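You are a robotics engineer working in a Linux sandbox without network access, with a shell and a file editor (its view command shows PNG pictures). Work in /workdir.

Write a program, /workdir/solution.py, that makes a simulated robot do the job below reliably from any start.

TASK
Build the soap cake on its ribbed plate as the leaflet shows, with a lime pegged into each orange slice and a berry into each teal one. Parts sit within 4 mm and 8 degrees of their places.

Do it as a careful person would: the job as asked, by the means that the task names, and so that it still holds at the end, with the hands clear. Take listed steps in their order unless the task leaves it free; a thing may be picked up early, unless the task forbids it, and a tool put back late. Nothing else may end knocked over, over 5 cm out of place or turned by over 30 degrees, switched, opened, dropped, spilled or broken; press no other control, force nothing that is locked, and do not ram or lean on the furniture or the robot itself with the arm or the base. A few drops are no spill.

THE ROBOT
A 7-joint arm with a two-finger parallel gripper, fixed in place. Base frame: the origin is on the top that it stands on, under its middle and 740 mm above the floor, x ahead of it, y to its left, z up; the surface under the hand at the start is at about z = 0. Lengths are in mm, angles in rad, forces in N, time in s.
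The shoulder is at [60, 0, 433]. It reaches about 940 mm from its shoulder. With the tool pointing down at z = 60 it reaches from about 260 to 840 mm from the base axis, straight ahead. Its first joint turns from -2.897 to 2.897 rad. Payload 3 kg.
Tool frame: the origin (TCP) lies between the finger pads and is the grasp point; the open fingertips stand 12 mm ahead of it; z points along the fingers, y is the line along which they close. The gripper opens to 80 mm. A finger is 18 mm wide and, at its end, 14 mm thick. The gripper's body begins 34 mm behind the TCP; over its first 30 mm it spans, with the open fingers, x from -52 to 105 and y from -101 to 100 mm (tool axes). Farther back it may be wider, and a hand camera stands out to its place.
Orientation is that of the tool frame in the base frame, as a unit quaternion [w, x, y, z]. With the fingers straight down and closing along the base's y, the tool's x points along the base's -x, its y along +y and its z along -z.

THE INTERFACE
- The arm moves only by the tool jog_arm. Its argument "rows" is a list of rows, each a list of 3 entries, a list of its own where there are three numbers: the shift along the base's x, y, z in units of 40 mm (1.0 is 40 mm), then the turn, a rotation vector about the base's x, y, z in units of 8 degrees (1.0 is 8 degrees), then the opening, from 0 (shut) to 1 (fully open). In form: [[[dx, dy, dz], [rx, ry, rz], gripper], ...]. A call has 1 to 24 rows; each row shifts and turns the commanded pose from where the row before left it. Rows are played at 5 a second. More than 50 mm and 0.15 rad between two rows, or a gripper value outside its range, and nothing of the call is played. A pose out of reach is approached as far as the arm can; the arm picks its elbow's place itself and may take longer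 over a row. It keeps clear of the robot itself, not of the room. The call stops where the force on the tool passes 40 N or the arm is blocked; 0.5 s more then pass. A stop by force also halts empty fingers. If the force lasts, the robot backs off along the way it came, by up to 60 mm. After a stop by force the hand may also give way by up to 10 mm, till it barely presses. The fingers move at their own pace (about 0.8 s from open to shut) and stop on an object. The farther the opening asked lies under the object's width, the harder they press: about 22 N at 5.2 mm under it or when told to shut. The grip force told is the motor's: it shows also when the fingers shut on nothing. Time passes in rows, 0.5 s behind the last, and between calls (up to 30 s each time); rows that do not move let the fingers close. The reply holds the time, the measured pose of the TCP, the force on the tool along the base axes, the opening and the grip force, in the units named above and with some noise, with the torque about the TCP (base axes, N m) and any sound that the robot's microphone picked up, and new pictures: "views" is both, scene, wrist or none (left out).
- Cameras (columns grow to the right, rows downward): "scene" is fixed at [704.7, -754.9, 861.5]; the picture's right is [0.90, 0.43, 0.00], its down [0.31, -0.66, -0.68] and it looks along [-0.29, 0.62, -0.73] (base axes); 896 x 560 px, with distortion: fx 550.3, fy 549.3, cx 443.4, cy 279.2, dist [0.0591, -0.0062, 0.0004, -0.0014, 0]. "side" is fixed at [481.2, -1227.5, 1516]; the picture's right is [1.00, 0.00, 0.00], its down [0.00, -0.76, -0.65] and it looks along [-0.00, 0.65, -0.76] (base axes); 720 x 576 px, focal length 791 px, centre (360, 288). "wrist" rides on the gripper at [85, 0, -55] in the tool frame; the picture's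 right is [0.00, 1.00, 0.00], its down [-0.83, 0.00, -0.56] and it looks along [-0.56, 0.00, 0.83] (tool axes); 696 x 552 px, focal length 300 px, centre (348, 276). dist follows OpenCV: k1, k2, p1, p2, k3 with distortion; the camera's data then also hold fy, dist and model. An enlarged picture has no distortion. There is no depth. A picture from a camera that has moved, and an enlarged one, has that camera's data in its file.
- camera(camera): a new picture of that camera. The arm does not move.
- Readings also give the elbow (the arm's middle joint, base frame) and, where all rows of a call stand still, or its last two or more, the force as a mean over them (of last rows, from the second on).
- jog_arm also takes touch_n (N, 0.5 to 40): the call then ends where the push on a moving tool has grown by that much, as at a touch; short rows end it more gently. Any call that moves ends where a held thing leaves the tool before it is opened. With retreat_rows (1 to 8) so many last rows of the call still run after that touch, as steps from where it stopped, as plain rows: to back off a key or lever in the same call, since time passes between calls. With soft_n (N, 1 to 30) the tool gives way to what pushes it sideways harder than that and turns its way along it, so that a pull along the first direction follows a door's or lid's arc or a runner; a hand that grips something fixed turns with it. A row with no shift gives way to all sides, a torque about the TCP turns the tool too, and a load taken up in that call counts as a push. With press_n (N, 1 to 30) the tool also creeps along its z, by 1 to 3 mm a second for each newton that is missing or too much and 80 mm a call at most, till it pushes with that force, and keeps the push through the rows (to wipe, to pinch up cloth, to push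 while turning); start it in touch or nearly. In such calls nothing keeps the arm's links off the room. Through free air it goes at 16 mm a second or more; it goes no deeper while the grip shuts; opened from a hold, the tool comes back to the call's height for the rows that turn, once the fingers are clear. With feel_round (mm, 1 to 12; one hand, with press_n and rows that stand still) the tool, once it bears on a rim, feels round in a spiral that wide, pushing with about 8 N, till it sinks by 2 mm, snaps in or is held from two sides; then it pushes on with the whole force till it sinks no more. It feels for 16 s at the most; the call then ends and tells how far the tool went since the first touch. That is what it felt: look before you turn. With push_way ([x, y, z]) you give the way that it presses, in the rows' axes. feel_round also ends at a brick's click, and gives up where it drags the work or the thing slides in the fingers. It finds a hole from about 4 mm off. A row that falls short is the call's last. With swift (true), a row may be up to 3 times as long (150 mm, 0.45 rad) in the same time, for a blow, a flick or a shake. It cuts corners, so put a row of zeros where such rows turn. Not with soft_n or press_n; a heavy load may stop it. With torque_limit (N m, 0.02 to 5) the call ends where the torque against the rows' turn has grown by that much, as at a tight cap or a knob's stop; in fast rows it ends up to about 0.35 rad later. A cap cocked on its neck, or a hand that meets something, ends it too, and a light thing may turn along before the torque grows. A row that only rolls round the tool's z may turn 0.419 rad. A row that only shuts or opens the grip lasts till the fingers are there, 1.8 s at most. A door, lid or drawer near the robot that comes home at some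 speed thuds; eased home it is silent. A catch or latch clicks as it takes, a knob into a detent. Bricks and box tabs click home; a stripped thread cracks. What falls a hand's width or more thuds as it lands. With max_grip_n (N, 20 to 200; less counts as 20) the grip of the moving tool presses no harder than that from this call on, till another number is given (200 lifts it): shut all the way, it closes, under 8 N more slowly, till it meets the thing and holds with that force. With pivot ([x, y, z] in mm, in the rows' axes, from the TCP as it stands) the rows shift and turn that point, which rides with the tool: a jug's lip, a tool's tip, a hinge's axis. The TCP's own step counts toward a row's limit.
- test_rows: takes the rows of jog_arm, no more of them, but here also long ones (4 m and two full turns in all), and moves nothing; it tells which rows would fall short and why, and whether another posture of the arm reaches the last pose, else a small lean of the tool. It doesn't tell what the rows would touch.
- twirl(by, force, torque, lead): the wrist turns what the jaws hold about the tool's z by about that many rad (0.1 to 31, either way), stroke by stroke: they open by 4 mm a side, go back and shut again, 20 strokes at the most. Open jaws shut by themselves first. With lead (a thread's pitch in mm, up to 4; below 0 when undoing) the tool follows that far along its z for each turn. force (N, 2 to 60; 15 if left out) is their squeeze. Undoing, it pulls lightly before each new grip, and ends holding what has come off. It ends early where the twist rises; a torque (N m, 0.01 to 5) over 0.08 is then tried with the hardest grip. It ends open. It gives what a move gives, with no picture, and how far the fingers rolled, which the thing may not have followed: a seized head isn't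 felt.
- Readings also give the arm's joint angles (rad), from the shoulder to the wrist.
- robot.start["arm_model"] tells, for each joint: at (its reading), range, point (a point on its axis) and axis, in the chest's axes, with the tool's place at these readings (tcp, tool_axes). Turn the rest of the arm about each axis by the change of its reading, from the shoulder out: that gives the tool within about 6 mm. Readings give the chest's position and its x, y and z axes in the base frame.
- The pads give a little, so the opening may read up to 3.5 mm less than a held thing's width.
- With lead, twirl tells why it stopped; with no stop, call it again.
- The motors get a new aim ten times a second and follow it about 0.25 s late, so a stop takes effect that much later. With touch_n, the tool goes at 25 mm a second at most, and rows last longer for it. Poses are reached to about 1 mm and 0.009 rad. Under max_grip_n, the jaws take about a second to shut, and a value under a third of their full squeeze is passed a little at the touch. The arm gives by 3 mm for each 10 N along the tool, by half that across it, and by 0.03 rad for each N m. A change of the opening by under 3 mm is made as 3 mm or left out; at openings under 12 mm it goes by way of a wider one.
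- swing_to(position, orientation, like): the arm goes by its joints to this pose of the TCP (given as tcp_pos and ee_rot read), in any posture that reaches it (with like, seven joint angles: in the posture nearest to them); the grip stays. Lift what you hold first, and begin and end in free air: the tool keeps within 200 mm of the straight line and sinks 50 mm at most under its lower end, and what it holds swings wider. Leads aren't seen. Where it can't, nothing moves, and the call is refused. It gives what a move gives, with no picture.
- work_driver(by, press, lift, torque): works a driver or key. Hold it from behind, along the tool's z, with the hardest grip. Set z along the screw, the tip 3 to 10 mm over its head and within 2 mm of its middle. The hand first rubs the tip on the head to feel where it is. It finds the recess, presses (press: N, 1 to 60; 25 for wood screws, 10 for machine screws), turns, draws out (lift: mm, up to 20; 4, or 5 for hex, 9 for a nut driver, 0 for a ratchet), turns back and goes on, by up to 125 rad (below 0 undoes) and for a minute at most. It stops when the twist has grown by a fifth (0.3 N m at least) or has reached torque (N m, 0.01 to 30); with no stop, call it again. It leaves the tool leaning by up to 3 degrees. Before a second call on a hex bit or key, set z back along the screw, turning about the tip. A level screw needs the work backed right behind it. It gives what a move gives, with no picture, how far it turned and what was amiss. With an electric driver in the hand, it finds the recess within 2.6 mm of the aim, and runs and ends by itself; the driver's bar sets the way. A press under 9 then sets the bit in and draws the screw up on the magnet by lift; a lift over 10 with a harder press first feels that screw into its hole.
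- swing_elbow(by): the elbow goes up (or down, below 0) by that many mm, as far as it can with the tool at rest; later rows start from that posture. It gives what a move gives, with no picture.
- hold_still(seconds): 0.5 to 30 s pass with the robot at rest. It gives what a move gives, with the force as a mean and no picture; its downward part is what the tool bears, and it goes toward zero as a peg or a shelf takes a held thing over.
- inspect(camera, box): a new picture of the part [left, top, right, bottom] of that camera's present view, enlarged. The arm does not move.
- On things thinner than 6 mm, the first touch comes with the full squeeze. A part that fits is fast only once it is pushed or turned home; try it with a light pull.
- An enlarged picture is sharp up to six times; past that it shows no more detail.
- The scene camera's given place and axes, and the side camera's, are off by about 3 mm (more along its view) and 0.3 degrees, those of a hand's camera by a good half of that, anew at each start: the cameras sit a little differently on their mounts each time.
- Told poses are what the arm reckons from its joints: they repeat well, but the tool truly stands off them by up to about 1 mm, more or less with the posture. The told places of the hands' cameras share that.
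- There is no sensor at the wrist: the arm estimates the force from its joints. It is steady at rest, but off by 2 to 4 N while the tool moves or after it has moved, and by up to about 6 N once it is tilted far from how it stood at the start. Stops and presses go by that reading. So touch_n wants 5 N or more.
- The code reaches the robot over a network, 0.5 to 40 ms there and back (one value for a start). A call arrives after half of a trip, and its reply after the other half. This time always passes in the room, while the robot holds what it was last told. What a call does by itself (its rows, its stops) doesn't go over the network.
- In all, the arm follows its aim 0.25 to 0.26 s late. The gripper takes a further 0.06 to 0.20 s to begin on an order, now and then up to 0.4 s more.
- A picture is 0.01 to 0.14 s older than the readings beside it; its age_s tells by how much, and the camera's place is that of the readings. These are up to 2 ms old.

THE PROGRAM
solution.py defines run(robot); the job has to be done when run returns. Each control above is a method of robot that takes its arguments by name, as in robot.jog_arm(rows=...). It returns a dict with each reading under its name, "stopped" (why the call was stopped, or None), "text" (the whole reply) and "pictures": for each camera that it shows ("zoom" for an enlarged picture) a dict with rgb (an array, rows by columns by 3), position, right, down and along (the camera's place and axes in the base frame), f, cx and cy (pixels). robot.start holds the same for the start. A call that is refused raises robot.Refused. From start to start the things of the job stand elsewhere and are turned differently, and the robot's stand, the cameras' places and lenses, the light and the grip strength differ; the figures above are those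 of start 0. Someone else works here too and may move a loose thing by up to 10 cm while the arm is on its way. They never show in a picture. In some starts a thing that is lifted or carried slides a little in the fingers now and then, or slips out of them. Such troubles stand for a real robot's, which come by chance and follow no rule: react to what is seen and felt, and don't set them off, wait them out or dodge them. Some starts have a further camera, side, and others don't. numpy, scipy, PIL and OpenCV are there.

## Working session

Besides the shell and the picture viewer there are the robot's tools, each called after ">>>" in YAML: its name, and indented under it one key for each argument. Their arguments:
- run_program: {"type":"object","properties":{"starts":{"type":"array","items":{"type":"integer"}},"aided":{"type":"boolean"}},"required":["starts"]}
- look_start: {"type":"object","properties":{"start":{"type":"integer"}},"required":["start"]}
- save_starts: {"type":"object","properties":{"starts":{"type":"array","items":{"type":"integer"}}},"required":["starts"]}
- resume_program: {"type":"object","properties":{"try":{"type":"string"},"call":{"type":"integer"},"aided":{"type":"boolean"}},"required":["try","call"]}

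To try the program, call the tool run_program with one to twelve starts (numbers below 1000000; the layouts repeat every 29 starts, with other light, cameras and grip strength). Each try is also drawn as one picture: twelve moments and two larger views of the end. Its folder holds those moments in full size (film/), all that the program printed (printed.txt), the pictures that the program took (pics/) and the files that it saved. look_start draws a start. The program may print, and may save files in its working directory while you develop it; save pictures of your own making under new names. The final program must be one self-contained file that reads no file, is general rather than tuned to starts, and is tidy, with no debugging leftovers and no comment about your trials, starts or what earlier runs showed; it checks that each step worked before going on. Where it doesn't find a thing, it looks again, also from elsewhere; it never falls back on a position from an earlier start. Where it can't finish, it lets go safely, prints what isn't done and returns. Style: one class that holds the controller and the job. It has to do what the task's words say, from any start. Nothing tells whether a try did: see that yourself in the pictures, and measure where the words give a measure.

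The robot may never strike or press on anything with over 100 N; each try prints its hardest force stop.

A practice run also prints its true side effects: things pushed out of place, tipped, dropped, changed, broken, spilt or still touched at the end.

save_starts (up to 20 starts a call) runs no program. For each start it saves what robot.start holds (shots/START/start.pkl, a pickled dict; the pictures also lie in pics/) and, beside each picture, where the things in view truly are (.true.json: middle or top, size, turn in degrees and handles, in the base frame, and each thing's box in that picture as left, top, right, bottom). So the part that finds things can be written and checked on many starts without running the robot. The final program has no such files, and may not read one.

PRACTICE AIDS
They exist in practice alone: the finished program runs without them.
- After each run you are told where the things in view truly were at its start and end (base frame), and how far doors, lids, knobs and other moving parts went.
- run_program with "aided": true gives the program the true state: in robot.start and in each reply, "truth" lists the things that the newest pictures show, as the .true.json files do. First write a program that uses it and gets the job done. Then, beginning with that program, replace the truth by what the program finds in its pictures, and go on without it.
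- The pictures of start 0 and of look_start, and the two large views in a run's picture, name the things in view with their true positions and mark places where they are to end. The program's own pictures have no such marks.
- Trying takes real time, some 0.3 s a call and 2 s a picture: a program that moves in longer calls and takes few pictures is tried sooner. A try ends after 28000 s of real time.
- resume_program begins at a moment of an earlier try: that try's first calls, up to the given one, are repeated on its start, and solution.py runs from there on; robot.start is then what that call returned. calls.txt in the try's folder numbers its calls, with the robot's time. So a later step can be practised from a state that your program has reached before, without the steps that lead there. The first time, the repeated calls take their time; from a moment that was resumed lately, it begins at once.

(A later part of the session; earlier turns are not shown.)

View /workdir/tmp/m0.png

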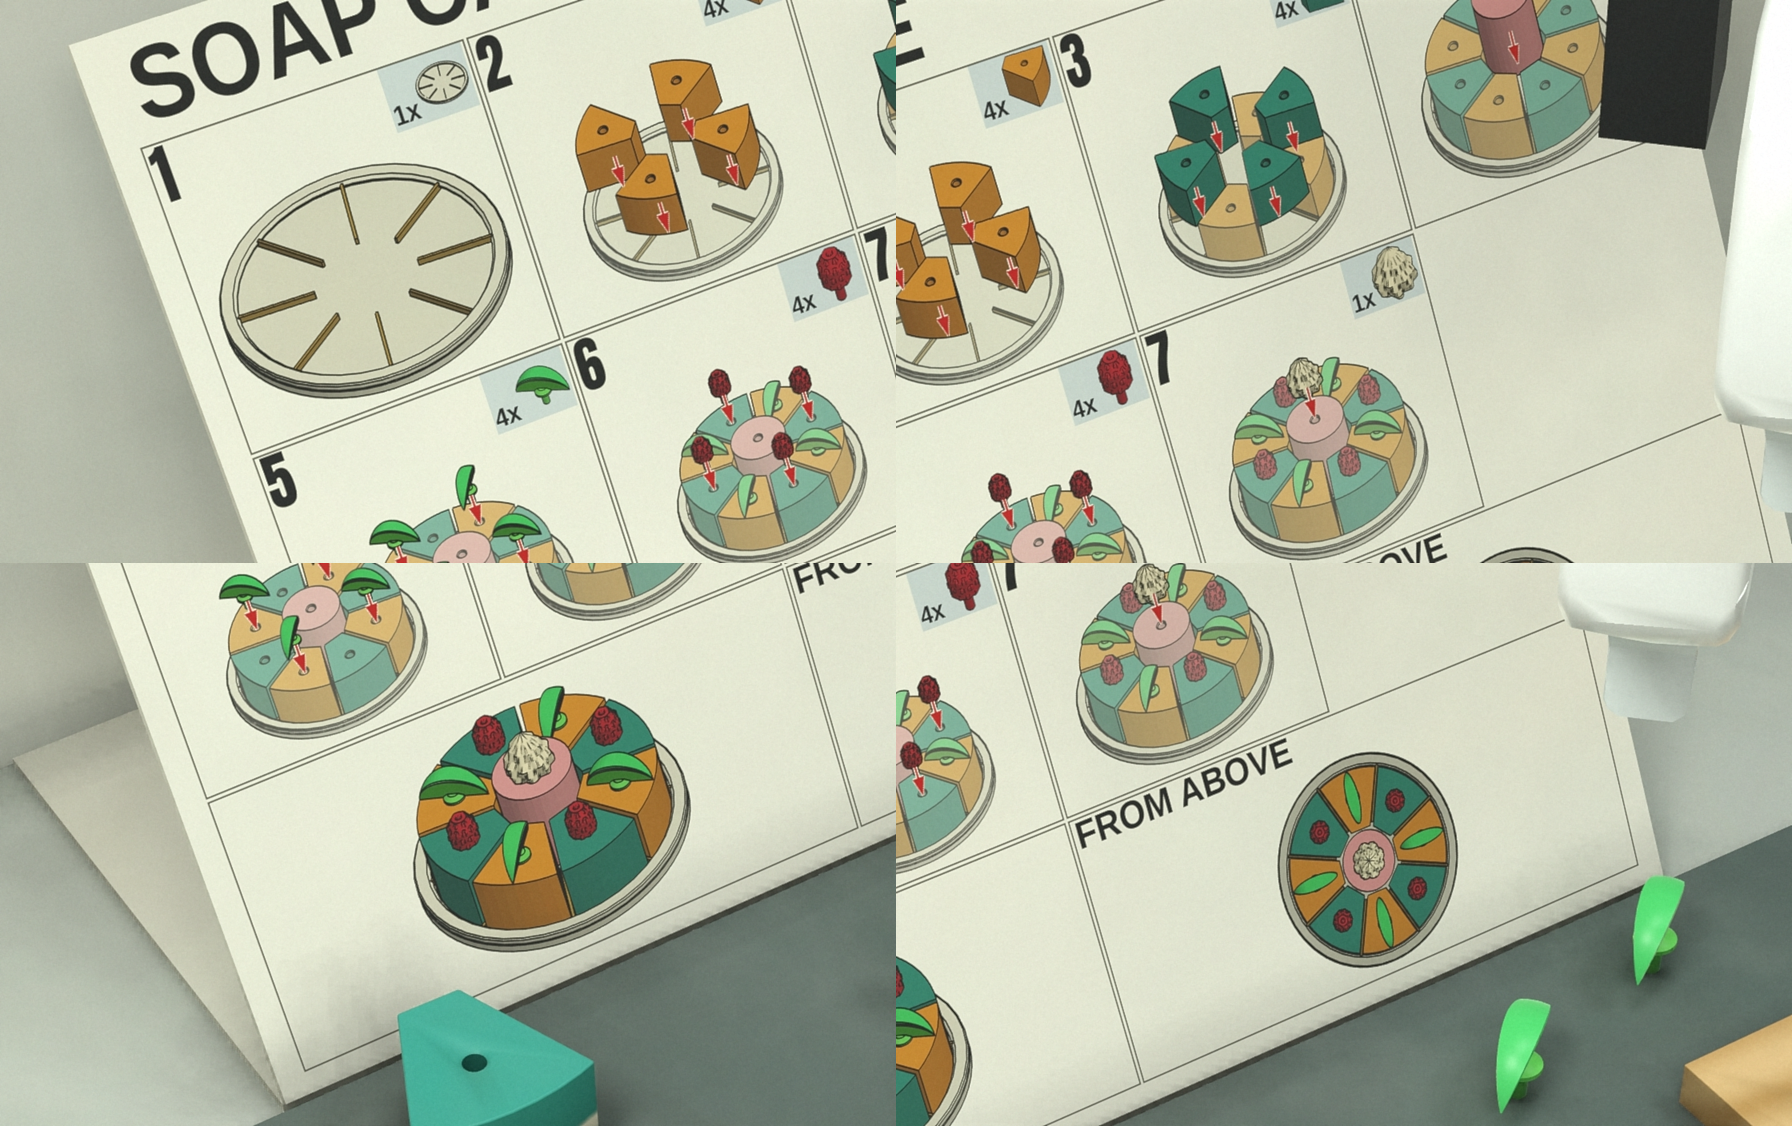

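View /workdir/tmp/m1.png

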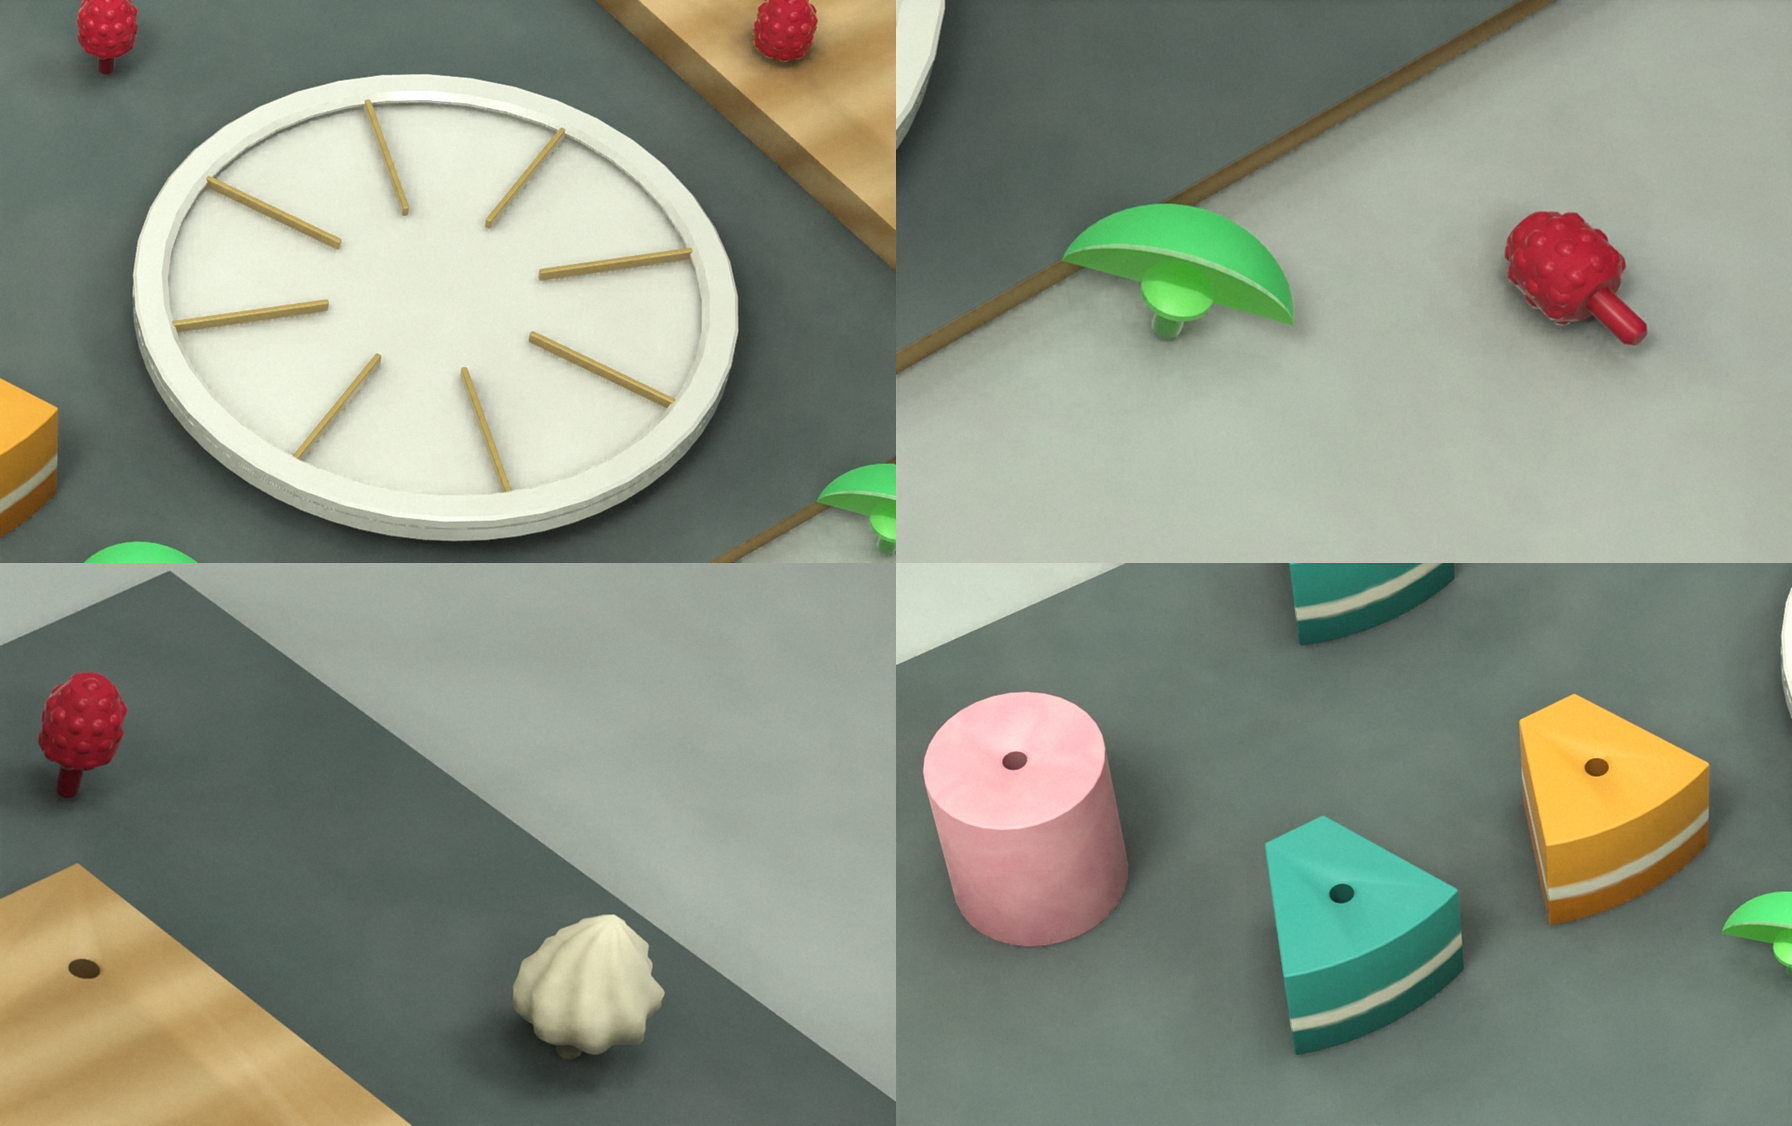

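```bash
cd /workdir; cat > tmp/geo.py <<'E'
import numpy as np, cv2, pickle, json
from PIL import Image
class Cam:
    def __init__(s,d):
        s.p=np.array(d['position'],float); s.R=np.array([d['right'],d['down'],d['along']],float).T
        u,_,v=np.linalg.svd(s.R); s.R=u@v
        s.K=np.array([[d['f'],0,d['cx']],[0,d.get('fy',d['f']),d['cy']],[0,0,1]]); s.d=np.array(d.get('dist',np.zeros(5)),float); s.rgb=d.get('rgb')
    def proj(s,P):
        P=np.asarray(P,float); q=(P.reshape(-1,3)-s.p)@s.R
        x,y=q[:,0]/q[:,2],q[:,1]/q[:,2]; k1,k2,p1,p2,k3=s.d; r=x*x+y*y; g=1+k1*r+k2*r*r+k3*r**3
        xd=x*g+2*p1*x*y+p2*(r+2*x*x); yd=y*g+p1*(r+2*y*y)+2*p2*x*y
        return np.stack([xd*s.K[0,0]+s.K[0,2],yd*s.K[1,1]+s.K[1,2]],1).reshape(P.shape[:-1]+(2,))
    def ray(s,uv):
        n=cv2.undistortPoints(np.array(uv,float).reshape(-1,1,2),s.K,s.d).reshape(-1,2)
        r=np.c_[n,np.ones(len(n))]@s.R.T
        return r/np.linalg.norm(r,axis=1)[:,None]
    def hit(s,uv,z):
        r=s.ray(uv); return s.p+r*((z-s.p[2])/r[:,2:3])
def tri(cams,uvs):
    A=np.zeros((3,3));b=np.zeros(3)
    for c,u in zip(cams,uvs):
        r=c.ray(u)[0]; M=np.eye(3)-np.outer(r,r); A+=M; b+=M@c.p
    P=np.linalg.solve(A,b); return P,[np.linalg.norm(c.proj(P)-u) for c,u in zip(cams,uvs)]
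def start(s): return pickle.load(open(f'/workdir/shots/{s}/start.pkl','rb'))
def load(f):
    d=json.load(open(f[:-4]+'.json')); d['rgb']=np.array(Image.open(f).convert('RGB')); return d
E
python3 -c "
import sys; sys.path.insert(0,'tmp')
from geo import *
for s in range(29):
    d=start(s)
    print(s,[(k,np.round(p['position']).tolist(),round(p['f']),p['rgb'].shape[:2],'dist' in p) for k,p in d['pictures'].items()])
"
python3 -c "
from PIL import Image
im=Image.new('RGB',(896+720,576))
im.paste(Image.open('shots/3/pics/000_scene.png'),(0,0)); im.paste(Image.open('shots/3/pics/000_side.png'),(896,0)); im.save('tmp/m0.png')"
```

```text
0 [('scene', [705.0, -755.0, 862.0], 550, (560, 896), True), ('wrist', [469.0, 32.0, 355.0], 300, (552, 696), False), ('side', [481.0, -1228.0, 1516.0], 791, (576, 720), False)]
1 [('scene', [670.0, 1121.0, 978.0], 745, (560, 896), True), ('wrist', [357.0, -195.0, 382.0], 300, (552, 696), False), ('side', [1081.0, 551.0, 760.0], 585, (576, 720), False)]
2 [('scene', [654.0, 1167.0, 987.0], 745, (560, 896), True), ('wrist', [338.0, -99.0, 332.0], 300, (552, 696), False), ('side', [1287.0, 729.0, 987.0], 791, (576, 720), False)]
3 [('scene', [444.0, 833.0, 835.0], 745, (560, 896), True), ('wrist', [386.0, 108.0, 413.0], 300, (552, 696), False), ('side', [906.0, 1282.0, 1356.0], 791, (576, 720), False)]
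4 [('scene', [673.0, 742.0, 874.0], 736, (560, 896), True), ('wrist', [274.0, 360.0, 334.0], 300, (552, 696), False), ('side', [33.0, -267.0, 871.0], 558, (576, 720), False)]
5 [('scene', [440.0, 894.0, 945.0], 653, (560, 896), True), ('wrist', [399.0, 6.0, 312.0], 300, (552, 696), False), ('side', [446.0, 1316.0, 1567.0], 791, (576, 720), False)]
6 [('scene', [687.0, 773.0, 858.0], 694, (560, 896), True), ('wrist', [150.0, 335.0, 392.0], 300, (552, 696), False), ('side', [948.0, 1385.0, 1237.0], 791, (576, 720), False)]
7 [('scene', [-30.0, -1079.0, 664.0], 636, (560, 896), True), ('wrist', [396.0, 50.0, 344.0], 300, (552, 696), False), ('side', [-712.0, -1467.0, 1034.0], 791, (576, 720), False)]
8 [('scene', [854.0, 838.0, 747.0], 639, (560, 896), True), ('wrist', [365.0, -61.0, 353.0], 300, (552, 696), False), ('side', [670.0, 1551.0, 1179.0], 791, (576, 720), False)]
9 [('scene', [611.0, 898.0, 885.0], 667, (560, 896), True), ('wrist', [188.0, 314.0, 398.0], 300, (552, 696), False), ('side', [127.0, -672.0, 1131.0], 791, (576, 720), False)]
10 [('scene', [890.0, 787.0, 689.0], 585, (560, 896), True), ('wrist', [256.0, 344.0, 354.0], 300, (552, 696), False), ('side', [63.0, -523.0, 689.0], 596, (576, 720), False)]
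11 [('scene', [611.0, 823.0, 746.0], 656, (560, 896), True), ('wrist', [391.0, -87.0, 319.0], 300, (552, 696), False), ('side', [695.0, 1255.0, 1376.0], 791, (576, 720), False)]
12 [('scene', [54.0, -395.0, 810.0], 544, (560, 896), True), ('wrist', [429.0, 221.0, 306.0], 300, (552, 696), False), ('side', [703.0, 841.0, 709.0], 755, (576, 720), False)]
13 [('scene', [737.0, 904.0, 664.0], 668, (560, 896), True), ('wrist', [435.0, -179.0, 310.0], 300, (552, 696), False), ('side', [958.0, 1512.0, 1043.0], 791, (576, 720), False)]
14 [('scene', [767.0, 1098.0, 1005.0], 745, (560, 896), True), ('wrist', [384.0, -152.0, 330.0], 300, (552, 696), False), ('side', [1055.0, 462.0, 855.0], 628, (576, 720), False)]
15 [('scene', [665.0, 754.0, 925.0], 745, (560, 896), True), ('wrist', [462.0, -79.0, 322.0], 300, (552, 696), False), ('side', [437.0, 1384.0, 1408.0], 791, (576, 720), False)]
16 [('scene', [604.0, 962.0, 682.0], 662, (560, 896), True), ('wrist', [399.0, 1.0, 336.0], 300, (552, 696), False), ('side', [682.0, 1311.0, 1421.0], 791, (576, 720), False)]
17 [('scene', [463.0, -429.0, 766.0], 562, (560, 896), True), ('wrist', [162.0, 409.0, 372.0], 300, (552, 696), False), ('side', [-226.0, -772.0, 1432.0], 791, (576, 720), False)]
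18 [('scene', [615.0, 948.0, 724.0], 644, (560, 896), True), ('wrist', [332.0, -141.0, 322.0], 300, (552, 696), False), ('side', [746.0, 1558.0, 1141.0], 791, (576, 720), False)]
19 [('scene', [657.0, 835.0, 749.0], 632, (560, 896), True), ('wrist', [160.0, 374.0, 407.0], 300, (552, 696), False), ('side', [832.0, 1407.0, 1203.0], 791, (576, 720), False)]
20 [('scene', [889.0, 1125.0, 996.0], 745, (560, 896), True), ('wrist', [350.0, -194.0, 368.0], 300, (552, 696), False), ('side', [518.0, 1548.0, 1240.0], 791, (576, 720), False)]
21 [('scene', [777.0, 816.0, 798.0], 655, (560, 896), True), ('wrist', [183.0, 455.0, 370.0], 300, (552, 696), False), ('side', [552.0, 1267.0, 1484.0], 791, (576, 720), False)]
22 [('scene', [570.0, 745.0, 862.0], 629, (560, 896), True), ('wrist', [233.0, 298.0, 352.0], 300, (552, 696), False), ('side', [70.0, -554.0, 1124.0], 779, (576, 720), False)]
23 [('scene', [705.0, 817.0, 844.0], 665, (560, 896), True), ('wrist', [381.0, -142.0, 325.0], 300, (552, 696), False), ('side', [900.0, 1314.0, 1371.0], 791, (576, 720), False)]
24 [('scene', [-158.0, 1184.0, 968.0], 745, (560, 896), True), ('wrist', [3.0, 384.0, 387.0], 300, (552, 696), False), ('side', [577.0, -615.0, 1058.0], 791, (576, 720), False)]
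25 [('scene', [830.0, -738.0, 686.0], 615, (560, 896), True), ('wrist', [294.0, -300.0, 370.0], 300, (552, 696), False), ('side', [1405.0, -1023.0, 1075.0], 791, (576, 720), False)]
26 [('scene', [676.0, 820.0, 869.0], 625, (560, 896), True), ('wrist', [376.0, -145.0, 316.0], 300, (552, 696), False), ('side', [840.0, 1323.0, 1400.0], 791, (576, 720), False)]
27 [('scene', [767.0, 831.0, 836.0], 701, (560, 896), True), ('wrist', [398.0, 149.0, 403.0], 300, (552, 696), False), ('side', [1116.0, 1510.0, 1057.0], 791, (576, 720), False)]
28 [('scene', [651.0, 911.0, 740.0], 591, (560, 896), True), ('wrist', [178.0, 380.0, 354.0], 300, (552, 696), False), ('side', [749.0, 1260.0, 1441.0], 791, (576, 720), False)]
```

View /workdir/tmp/m0.png

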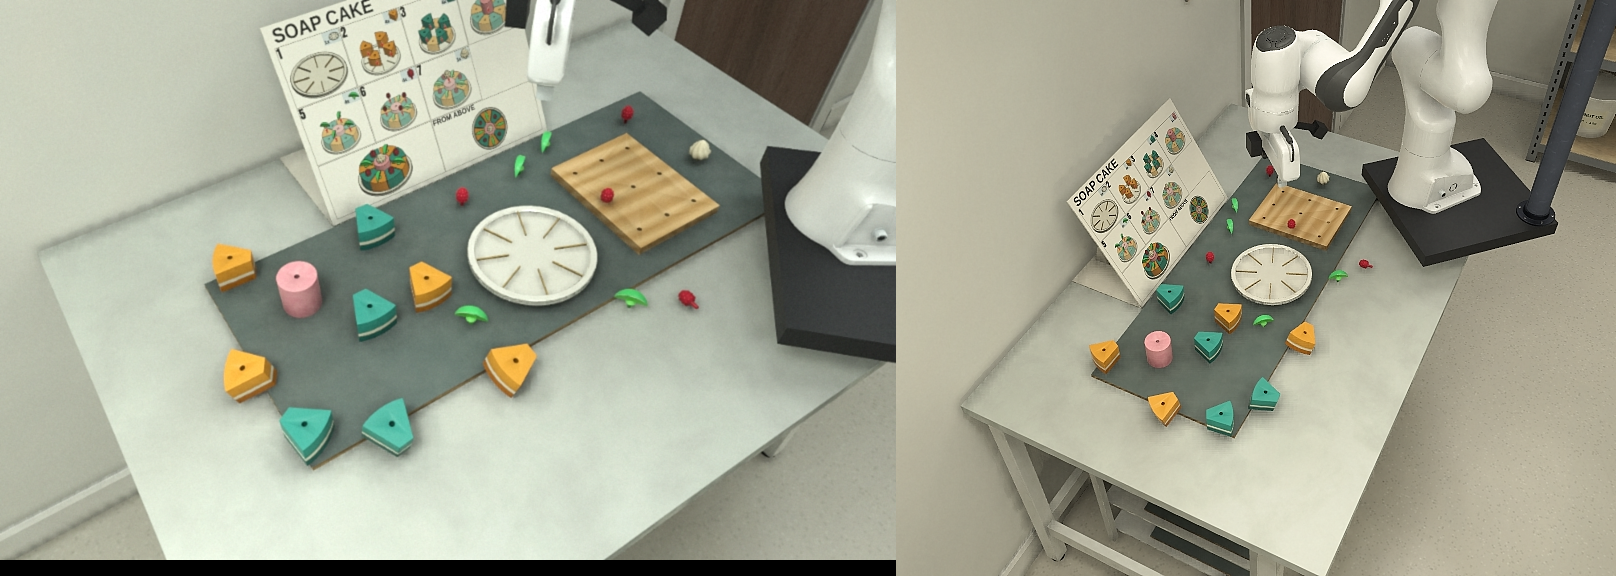

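```bash
cd /workdir; python3 -c "
import sys; sys.path.insert(0,'tmp')
from geo import *
np.set_printoptions(precision=1,suppress=True)
d=start(3); a=Cam(d['pictures']['scene']); b=Cam(d['pictures']['side'])
for n,u,v in [('st1',(767,147),(467,172)),('st2',(777,328),(528,252)),('lTL',(262,27),(172,203)),('lBL',(332,223),(244,304)),('lBR',(549,130),(332,189)),('mat1',(206,286),(196,375)),('mat2',(312,464),(340,434)),('tab',(40,252),(66,407)),('easel',(281,158),(178,282))]:
    print(n,tri([a,b],[u,v]))
print(b.hit([(467,172),(528,252),(661,222),(586,140),(639,212)],100))
print('mat',a.hit([(206,286),(312,464),(641,92)],9))
print('board',a.hit([(551,167),(626,133),(719,205),(641,246)],24))
print('plate',a.hit([(532,255)],15))
print('pink',a.hit([(297,276)],69),'cream',a.hit([(699,150)],30))
"
python3 - <<'E'
import sys; sys.path.insert(0,'/workdir/tmp')
from geo import *
L=[0,3,7,12,17,24,25,21]
out=np.zeros((2*500,4*500,3),np.uint8)
for i,s in enumerate(L):
    c=Cam(start(s)['pictures']['scene'])
    x=np.linspace(1000,-1000,500); X,Y=np.meshgrid(x,x,indexing='ij')
    P=np.stack([X,Y,np.full_like(X,100)],-1); uv=c.proj(P).astype(np.float32)
    uv[((P-c.p)@c.R[:,2])<300]=-1
    im=cv2.remap(c.rgb,uv[...,0],uv[...,1],cv2.INTER_LINEAR)
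    for g in (-200,-100,0,100,200):
        k=int(250-g/4); im[k,190:310]=(255,0,0); im[190:310,k]=(255,0,0)
    out[(i//4)*500:(i//4+1)*500,(i%4)*500:(i%4+1)*500]=im
Image.fromarray(out).save('/workdir/tmp/m0.png')
E
```

```text
st1 (array([ 144.1, -128.3,   84.5]), [np.float64(6.424862299067776), np.float64(3.566524574246761)])
st2 (array([167.6, 241.4, 132.6]), [np.float64(6.50585779521771), np.float64(3.4710157021899644)])
lTL (array([879.9, -38.8, 255.1]), [np.float64(3.2512147312905673), np.float64(2.1030742536087828)])
lBL (array([777. ,  64.8,  -1. ]), [np.float64(1.2471276141755363), np.float64(0.8539638902964513)])
lBR (array([ 467.8, -257.9,  -12.7]), [np.float64(5.806901410454683), np.float64(3.848866601053731)])
mat1 (array([918. , 224.4,  -3.2]), [np.float64(0.00797379301032079), np.float64(0.005459322525312784)])
mat2 (array([675.9, 470.4,  15.4]), [np.float64(0.4711286745292771), np.float64(0.27746292808442674)])
tab (array([1187.9,  208.5,  -12. ]), [np.float64(2.378323247788736), np.float64(1.7301040464464152)])
easel (array([907.8, -65.2,  -7.6]), [np.float64(1.7971398637225706), np.float64(1.2871548255685061)])
[[ 161.5  -99.8  100. ]
 [ 145.9  203.4  100. ]
 [-193.6  212.6  100. ]
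 [-185.1 -121.4  100. ]
 [-163.8  166.   100. ]]
mat [[ 911.1  233.2    9. ]
 [ 678.   467.1    9. ]
 [ 317.4 -354.6    9. ]]
board [[ 455.2 -102.2   24. ]
 [ 340.4 -212.6   24. ]
 [ 192.9  -64.6   24. ]
 [ 306.8   45.7   24. ]]
plate [[461.7  86.9  15. ]]
pink [[765.6 236.5  69. ]] cream [[ 222.7 -183.4   30. ]]
```

View /workdir/tmp/m0.png

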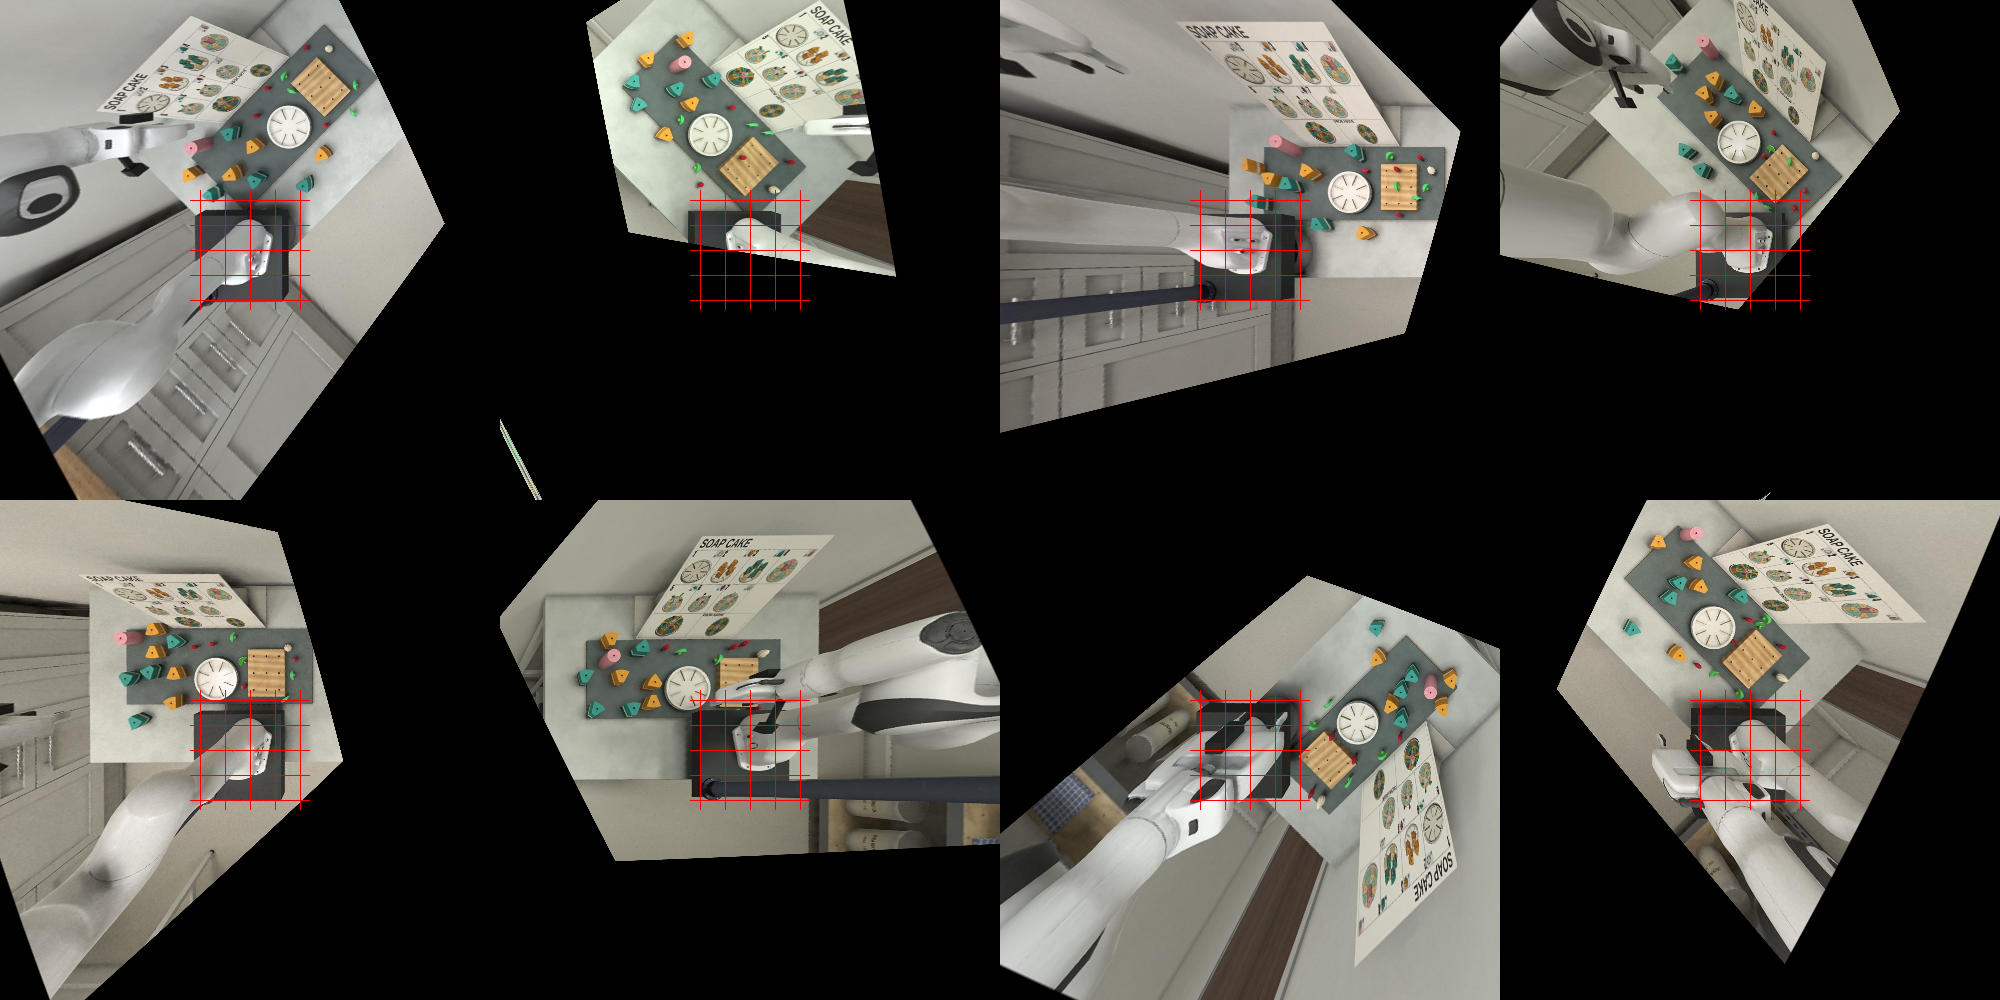

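```bash
cd /workdir; cat > tmp/mot.py <<'E'
import numpy as np, time
from scipy.spatial.transform import Rotation as Ro
def Rq(q): return Ro.from_quat([q[1],q[2],q[3],q[0]]).as_matrix()
def rv(v): return Ro.from_rotvec(v).as_matrix()
def lg(R): return Ro.from_matrix(R).as_rotvec()
DOWN=np.diag([-1.,1,-1])
def down(yaw): return rv([0,0,yaw])@DOWN
class M:
    def __init__(s,robot):
        s.r=robot; s.last=robot.start; s.g=1.0
    @property
    def p(s): return np.array(s.last['tcp_pos'])
    @property
    def R(s): return Rq(s.last['ee_rot'])
    def rows(s,p0,R0,p,R,g,step=40,rstep=0.13):
        d=p-p0; w=lg(R@R0.T); n=int(max(1,np.ceil(np.linalg.norm(d)/step),np.ceil(np.linalg.norm(w)/rstep)))
        return [[(d/n/40).tolist(),(w/n/np.radians(8)).tolist(),g]]*n
    def go(s,p,R,g=None,step=40,**kw):
        if g is not None: s.g=g
        rows=s.rows(s.p,s.R,np.array(p,float),R,s.g,step)
        for i in range(0,len(rows),24):
            s.last=s.r.jog_arm(rows=rows[i:i+24],**kw)
            if s.last['stopped']: print('STOP',s.last['stopped']); break
        return s.last
    def zoom(s,P,half,cam=None):
        R=s.R; c=s.p+R@np.array([86.6,1.2,-54.2]); q=np.array([R@[0,1,0],R@[-.8282,0,-.5604],R@[-.5604,0,.8282]])@(np.array(P)-c)
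        u,v=348+300*q[0]/q[2],276+300*q[1]/q[2]; h=max(46,300*half/q[2])
        box=[int(max(0,u-h*1.26)),int(max(0,v-h)),int(min(696,u+h*1.26)),int(min(552,v+h))]
        return s.r.inspect(camera='wrist',box=box)
E
cat > solution.py <<'E'
import sys,os,time
sys.path.insert(0,'/workdir/tmp')
def run(robot):
    print(os.getcwd(), os.listdir('.'))
    from mot import M,np,down,lg
    m=M(robot)
    first=True
    for name,P,half,z,yaws in [('lime',(318,139,17),30,60,[-60,-9,36,81,126]),('berryL',(237,117,9),24,150,[]),('berry',(587,-7,26),24,70,[60,20,-30,-60]),('slice',(667,246,29),45,100,[-45,0,45,90,135]),('pink',(765,236,39),48,110,[45,-45]),('plate',(461,87,15),100,170,[-45,45,135]),('cream',(222,-183,26),26,160,[-130,-100])]:
        for yaw in yaws:
            R=down(np.radians(yaw)); p=np.array([P[0],P[1],z])
            if name=='cream': p=p+R@[0,0,0]+[40,-40,-50]
            if np.linalg.norm(m.p[:2]-p[:2])>5:
                m.go([*m.p[:2],220],m.R); m.go([*p[:2],220],R)
            t=time.time(); r=m.go(p,R); t1=time.time()
            if first: print(r['text'],r.keys()); first=False
            print(name,yaw,'err',np.round(m.p-p,1),np.round(lg(m.R@R.T),4),r['joint angles'],r['force'],r['t'])
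            m.zoom(P,half); print('time',t1-t,time.time()-t1)
    m.go([*m.p[:2],220],m.R)
    robot.camera(camera='wrist')
E
```

```text
(no output)
```

>>> run_program:
  starts: [3]

```text
start 3: the program ran to its end; ended at 68 s after 58 calls; force stops 0; side effects: none; picture: runs/004_start3/film.png
truly, at the start (base frame, mm): lemongrass soap slice middle [464.0, 287.0, 24.0], turned 52.0 degrees; pegged soap lime middle [531.0, 220.0, 25.0], turned 87.0 degrees; mint soap slice middle [594.0, 410.0, 25.0], turned -39.0 degrees; soap berry middle [237.0, 117.0, 9.0], turned -137.0 degrees; lemongrass soap slice middle [877.0, 203.0, 29.0], turned 20.0 degrees; pegged soap lime middle [318.0, 139.0, 16.0], turned 81.0 degrees; mint soap slice middle [695.0, 433.0, 29.0], turned 164.0 degrees; soap berry middle [366.0, -48.0, 30.0], turned -135.0 degrees; lemongrass soap slice middle [789.0, 369.0, 27.0], turned 13.0 degrees; pegged soap lime middle [474.0, -168.0, 25.0], turned 173.0 degrees; mint soap slice middle [710.0, 85.0, 29.0], turned 133.0 degrees; soap berry middle [346.0, -267.0, 26.0], turned -51.0 degrees; lemongrass soap slice middle [603.0, 182.0, 29.0], turned 135.0 degrees; pegged soap lime middle [509.0, -98.0, 25.0], turned -7.0 degrees; mint soap slice middle [667.0, 246.0, 29.0], turned 135.0 degrees; soap berry middle [587.0, -7.0, 26.0], turned 108.0 degrees
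truly, at the end (base frame, mm): lemongrass soap slice middle [464.0, 287.0, 24.0], turned 52.0 degrees; pegged soap lime middle [531.0, 220.0, 25.0], turned 87.0 degrees; mint soap slice middle [594.0, 410.0, 25.0], turned -39.0 degrees; soap berry middle [237.0, 117.0, 9.0], turned -137.0 degrees; lemongrass soap slice middle [877.0, 203.0, 29.0], turned 20.0 degrees; pegged soap lime middle [318.0, 139.0, 16.0], turned 81.0 degrees; mint soap slice middle [695.0, 433.0, 29.0], turned 164.0 degrees; soap berry middle [366.0, -48.0, 30.0], turned -135.0 degrees; lemongrass soap slice middle [789.0, 369.0, 27.0], turned 13.0 degrees; pegged soap lime middle [474.0, -168.0, 25.0], turned 173.0 degrees; mint soap slice middle [710.0, 85.0, 29.0], turned 133.0 degrees; soap berry middle [346.0, -267.0, 26.0], turned -51.0 degrees; lemongrass soap slice middle [603.0, 182.0, 29.0], turned 135.0 degrees; pegged soap lime middle [509.0, -98.0, 25.0], turned -7.0 degrees; mint soap slice middle [667.0, 246.0, 29.0], turned 135.0 degrees; soap berry middle [587.0, -7.0, 26.0], turned 108.0 degrees
] [0.1, -1.7, 1.9] 22.6
time 1.6448395252227783 0.5645952224731445
berry -30 err [ 0.3 -0.5  0.3] [ 0.0049  0.0028 -0.0022] [-2.131, -1.11, 2.208, 2.086, 1.398, 0.826, -0.326] [0.5, -1.0, 0.8] 24.6
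time 2.0996646881103516 0.845590353012085
berry -60 err [-0.7 -0.3  0. ] [-0.0035  0.002   0.0017] [-2.112, -1.127, 2.194, 2.089, 1.414, 0.834, 0.194] [0.2, 0.3, 1.4] 26.1
time 1.4894390106201172 0.5609188079833984
slice -45 err [-0.4  0.8  0.4] [ 0.0037 -0.0015  0.004 ] [-1.946, -1.218, 2.178, 1.649, 1.201, 0.976, 0.555] [1.5, -1.8, 1.1] 32.2
time 2.138831615447998 0.5659797191619873
slice 0 err [ 0.7 -0.1 -0.7] [-0.002  0.002  0.002] [-1.995, -1.164, 2.25, 1.649, 1.114, 0.92, -0.202] [-0.2, 0.1, 1.8] 34.2
time 1.9497883319854736 0.5834126472473145
slice 45 err [ 0.4  0.1 -0.3] [-0.0018 -0.0008 -0.0014] [-2.037, -1.112, 2.316, 1.662, 1.04, 0.867, -0.962] [0.3, -0.2, 1.4] 36.2
time 1.9508183002471924 0.8719179630279541
slice 90 err [-0.9 -0.2 -0.4] [-0.     -0.0028  0.    ] [-2.108, -1.044, 2.417, 1.679, 0.927, 0.798, -1.703] [-1.0, -1.6, 1.2] 38.1
time 2.0271365642547607 0.5453267097473145
slice 135 err [-0.2 -0.1  1.1] [ 0.0049  0.0066 -0.0005] [-2.185, -0.99, 2.51, 1.684, 0.813, 0.756, -2.44] [-0.2, -0.5, 1.0] 40.1
time 1.7283391952514648 0.5372776985168457
pink 45 err [ 0.6 -0.6  0.8] [ 0.0071 -0.0014  0.0005] [-2.297, -1.286, 2.311, 1.194, 0.965, 1.049, -0.86] [-0.8, -0.2, 1.2] 45.5
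time 1.0919852256774902 0.5261085033416748
pink -45 err [ 0.   0.2 -1.1] [ 0.0015  0.0037 -0.0031] [-2.232, -1.379, 2.157, 1.175, 1.131, 1.133, 0.681] [0.4, -1.8, 1.2] 48.7
time 3.740828275680542 0.8181068897247314
plate -45 err [ 0.1 -0.2  0.3] [-0.0003  0.0045  0.0014] [-1.494, -0.777, 1.908, 2.562, 1.278, 0.764, 0.14] [0.1, -0.1, 2.4] 53.1
time 1.0370426177978516 0.5981996059417725
plate 45 err [ 0.4 -0.3  1.1] [ 0.0052 -0.0022 -0.004 ] [-1.613, -0.574, 2.014, 2.585, 1.119, 0.581, -1.349] [-0.3, -1.4, 0.6] 56.2
time 2.817431926727295 0.9308559894561768
plate 135 err [ 0.5 -1.  -0.4] [-0.0008 -0.0018  0.0014] [-1.838, -0.393, 2.211, 2.618, 0.859, 0.415, -2.761] [-0.2, 0.6, 1.9] 59.4
time 3.1765060424804688 0.6084895133972168
cream -130 err [ 38.8  60.2 109.7] [ 0.0036  0.0017 -0.3216] [0.309, -0.503, -1.199, 2.991, -0.97, 0.574, -3.648] [0.3, -0.5, 0.9] 64.7
time 0.9589815139770508 0.5021200180053711
cream -100 err [ 38.8  60.2 109.7] [ 0.0032  0.0027 -0.8452] [0.309, -0.503, -1.199, 2.991, -0.97, 0.574, -3.648] [0.3, -0.5, 0.8] 67.0
time 0.8590383529663086 0.5216338634490967
```

```bash
cd /workdir; head -c 3500 runs/004_start3/printed.txt; cat > tmp/sheet.py <<'E'
import sys,glob
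from PIL import Image, ImageDraw
def sheet(F,out,w=480,cols=4):
    ims=[Image.open(f).convert('RGB') for f in F]; h=int(w*ims[0].size[1]/ims[0].size[0])
    S=Image.new('RGB',(w*cols,h*((len(F)+cols-1)//cols)))
    for i,(f,im) in enumerate(zip(F,ims)):
        im=im.resize((w,h),Image.LANCZOS); ImageDraw.Draw(im).text((4,4),f.split('/')[-1],fill=(255,0,255)); S.paste(im,((i%cols)*w,(i//cols)*h))
    S.save(out)
if __name__=='__main__':
    sheet(sys.argv[3:],'/workdir/tmp/m0.png',int(sys.argv[1]),int(sys.argv[2]))
E
python3 tmp/sheet.py 400 5 runs/004_start3/pics/*zoom.png
```

```text
/workdir/runs/004_start3 ['.link', 'solution.py', 'printed.txt', 'pics']
t: 6.9
tcp_pos: [318.4, 138.3, 60.0]
ee_rot: [0.001, 0.499, 0.866, 0.0]
force: [0.0, -1.2, 1.1]
moment: [0.31, -0.02, 0.08]
width: 80.0
gripper_force: 0.0
joint angles: [-1.428, -0.806, 2.389, 2.681, 1.89, 0.546, 0.243]
elbow: [76.8, 275.3, 608.1]
joints allow a turn about the tool's z of: [2.094, -4.014]
chest position: [-0.2, -0.1, 432.9]
chest axes: [[1.0, 0.0, 0.0], [0.0, 1.0, 0.0], [0.0, 0.0, 1.0]] dict_keys(['stopped', 'text', 't', 'tcp_pos', 'ee_rot', 'force', 'moment', 'width', 'gripper_force', 'joint angles', 'elbow', "joints allow a turn about the tool's z of", 'chest position', 'chest axes', 'pictures'])
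lime -60 err [ 0.4 -0.7  0. ] [-0.001  -0.0017  0.0017] [-1.428, -0.806, 2.389, 2.681, 1.89, 0.546, 0.243] [0.0, -1.2, 1.1] 6.9
time 2.6236987113952637 0.9084639549255371
lime -9 err [0.1 0.3 0.2] [0.0003 0.004  0.0009] [-1.314, -0.887, 2.313, 2.691, 1.899, 0.651, -0.597] [0.3, -1.1, 1.3] 8.9
time 1.8824427127838135 0.5591261386871338
lime 36 err [ 0.2  0.2 -0.2] [ 0.0044 -0.007   0.0019] [-1.204, -0.983, 2.253, 2.704, 1.939, 0.759, -1.346] [-1.0, -1.0, 1.5] 10.9
time 1.8572208881378174 0.5607779026031494
lime 81 err [0.1 0.8 0.2] [-0.0041  0.0017 -0.0058] [-1.11, -1.082, 2.208, 2.712, 1.941, 0.867, -2.059] [1.2, 0.0, 1.6] 12.8
time 1.996020793914795 0.9174916744232178
lime 126 err [ 0.1  0.1 -0.1] [0.0009 0.0018 0.0018] [-1.025, -1.187, 2.176, 2.724, 1.981, 0.983, -2.813] [-1.0, -0.1, 0.7] 14.8
time 1.3830904960632324 0.5479092597961426
berry 60 err [0.6 0.4 0.3] [ 0.001  -0.0017 -0.0044] [-2.217, -1.012, 2.306, 2.094, 1.302, 0.712, -1.869] [-0.5, 0.3, 1.8] 20.9
time 1.5679447650909424 0.5281500816345215
berry 20 err [0.  0.4 0. ] [-0.0016 -0.0023  0.0026] [-2.169, -1.058, 2.257, 2.093, 1.354, 0.761, -1.194] [0.1, -1.7, 1.9] 22.6
time 1.6448395252227783 0.5645952224731445
berry -30 err [ 0.3 -0.5  0.3] [ 0.0049  0.0028 -0.0022] [-2.131, -1.11, 2.208, 2.086, 1.398, 0.826, -0.326] [0.5, -1.0, 0.8] 24.6
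time 2.0996646881103516 0.845590353012085
berry -60 err [-0.7 -0.3  0. ] [-0.0035  0.002   0.0017] [-2.112, -1.127, 2.194, 2.089, 1.414, 0.834, 0.194] [0.2, 0.3, 1.4] 26.1
time 1.4894390106201172 0.5609188079833984
slice -45 err [-0.4  0.8  0.4] [ 0.0037 -0.0015  0.004 ] [-1.946, -1.218, 2.178, 1.649, 1.201, 0.976, 0.555] [1.5, -1.8, 1.1] 32.2
time 2.138831615447998 0.5659797191619873
slice 0 err [ 0.7 -0.1 -0.7] [-0.002  0.002  0.002] [-1.995, -1.164, 2.25, 1.649, 1.114, 0.92, -0.202] [-0.2, 0.1, 1.8] 34.2
time 1.9497883319854736 0.5834126472473145
slice 45 err [ 0.4  0.1 -0.3] [-0.0018 -0.0008 -0.0014] [-2.037, -1.112, 2.316, 1.662, 1.04, 0.867, -0.962] [0.3, -0.2, 1.4] 36.2
time 1.9508183002471924 0.8719179630279541
slice 90 err [-0.9 -0.2 -0.4] [-0.     -0.0028  0.    ] [-2.108, -1.044, 2.417, 1.679, 0.927, 0.798, -1.703] [-1.0, -1.6, 1.2] 38.1
time 2.0271365642547607 0.5453267097473145
slice 135 err [-0.2 -0.1  1.1] [ 0.0049  0.0066 -0.0005] [-2.185, -0.99, 2.51, 1.684, 0.813, 0.756, -2.44] [-0.2, -0.5, 1.0] 40.1
time 1.7283391952514648 0.5372776985168457
pink 45 err [ 0.6 -0.6  0.8] [ 0.0071 -0.0014  0.0005] [-2.297, -1.286, 2.311, 1.194, 0.965, 1.049, -0.86] [-0.8, -0.2, 1.2] 45.5
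time 1.0919852256774902 0.5261085033416748
pink -45 err [ 0.   0.2 -1.1] [ 0.0015  0.0037 -0.0031] [-2.232, -1.379, 2.157, 1.175, 1.131, 1.133, 0.681] [0.4, -1.8, 1.2] 48.7
time 3.740828275680542 0.8181068897247314
plate -45 err [ 0.1 -0.2  0.3] [-0.0003  0.0045  0.0014] [-
```

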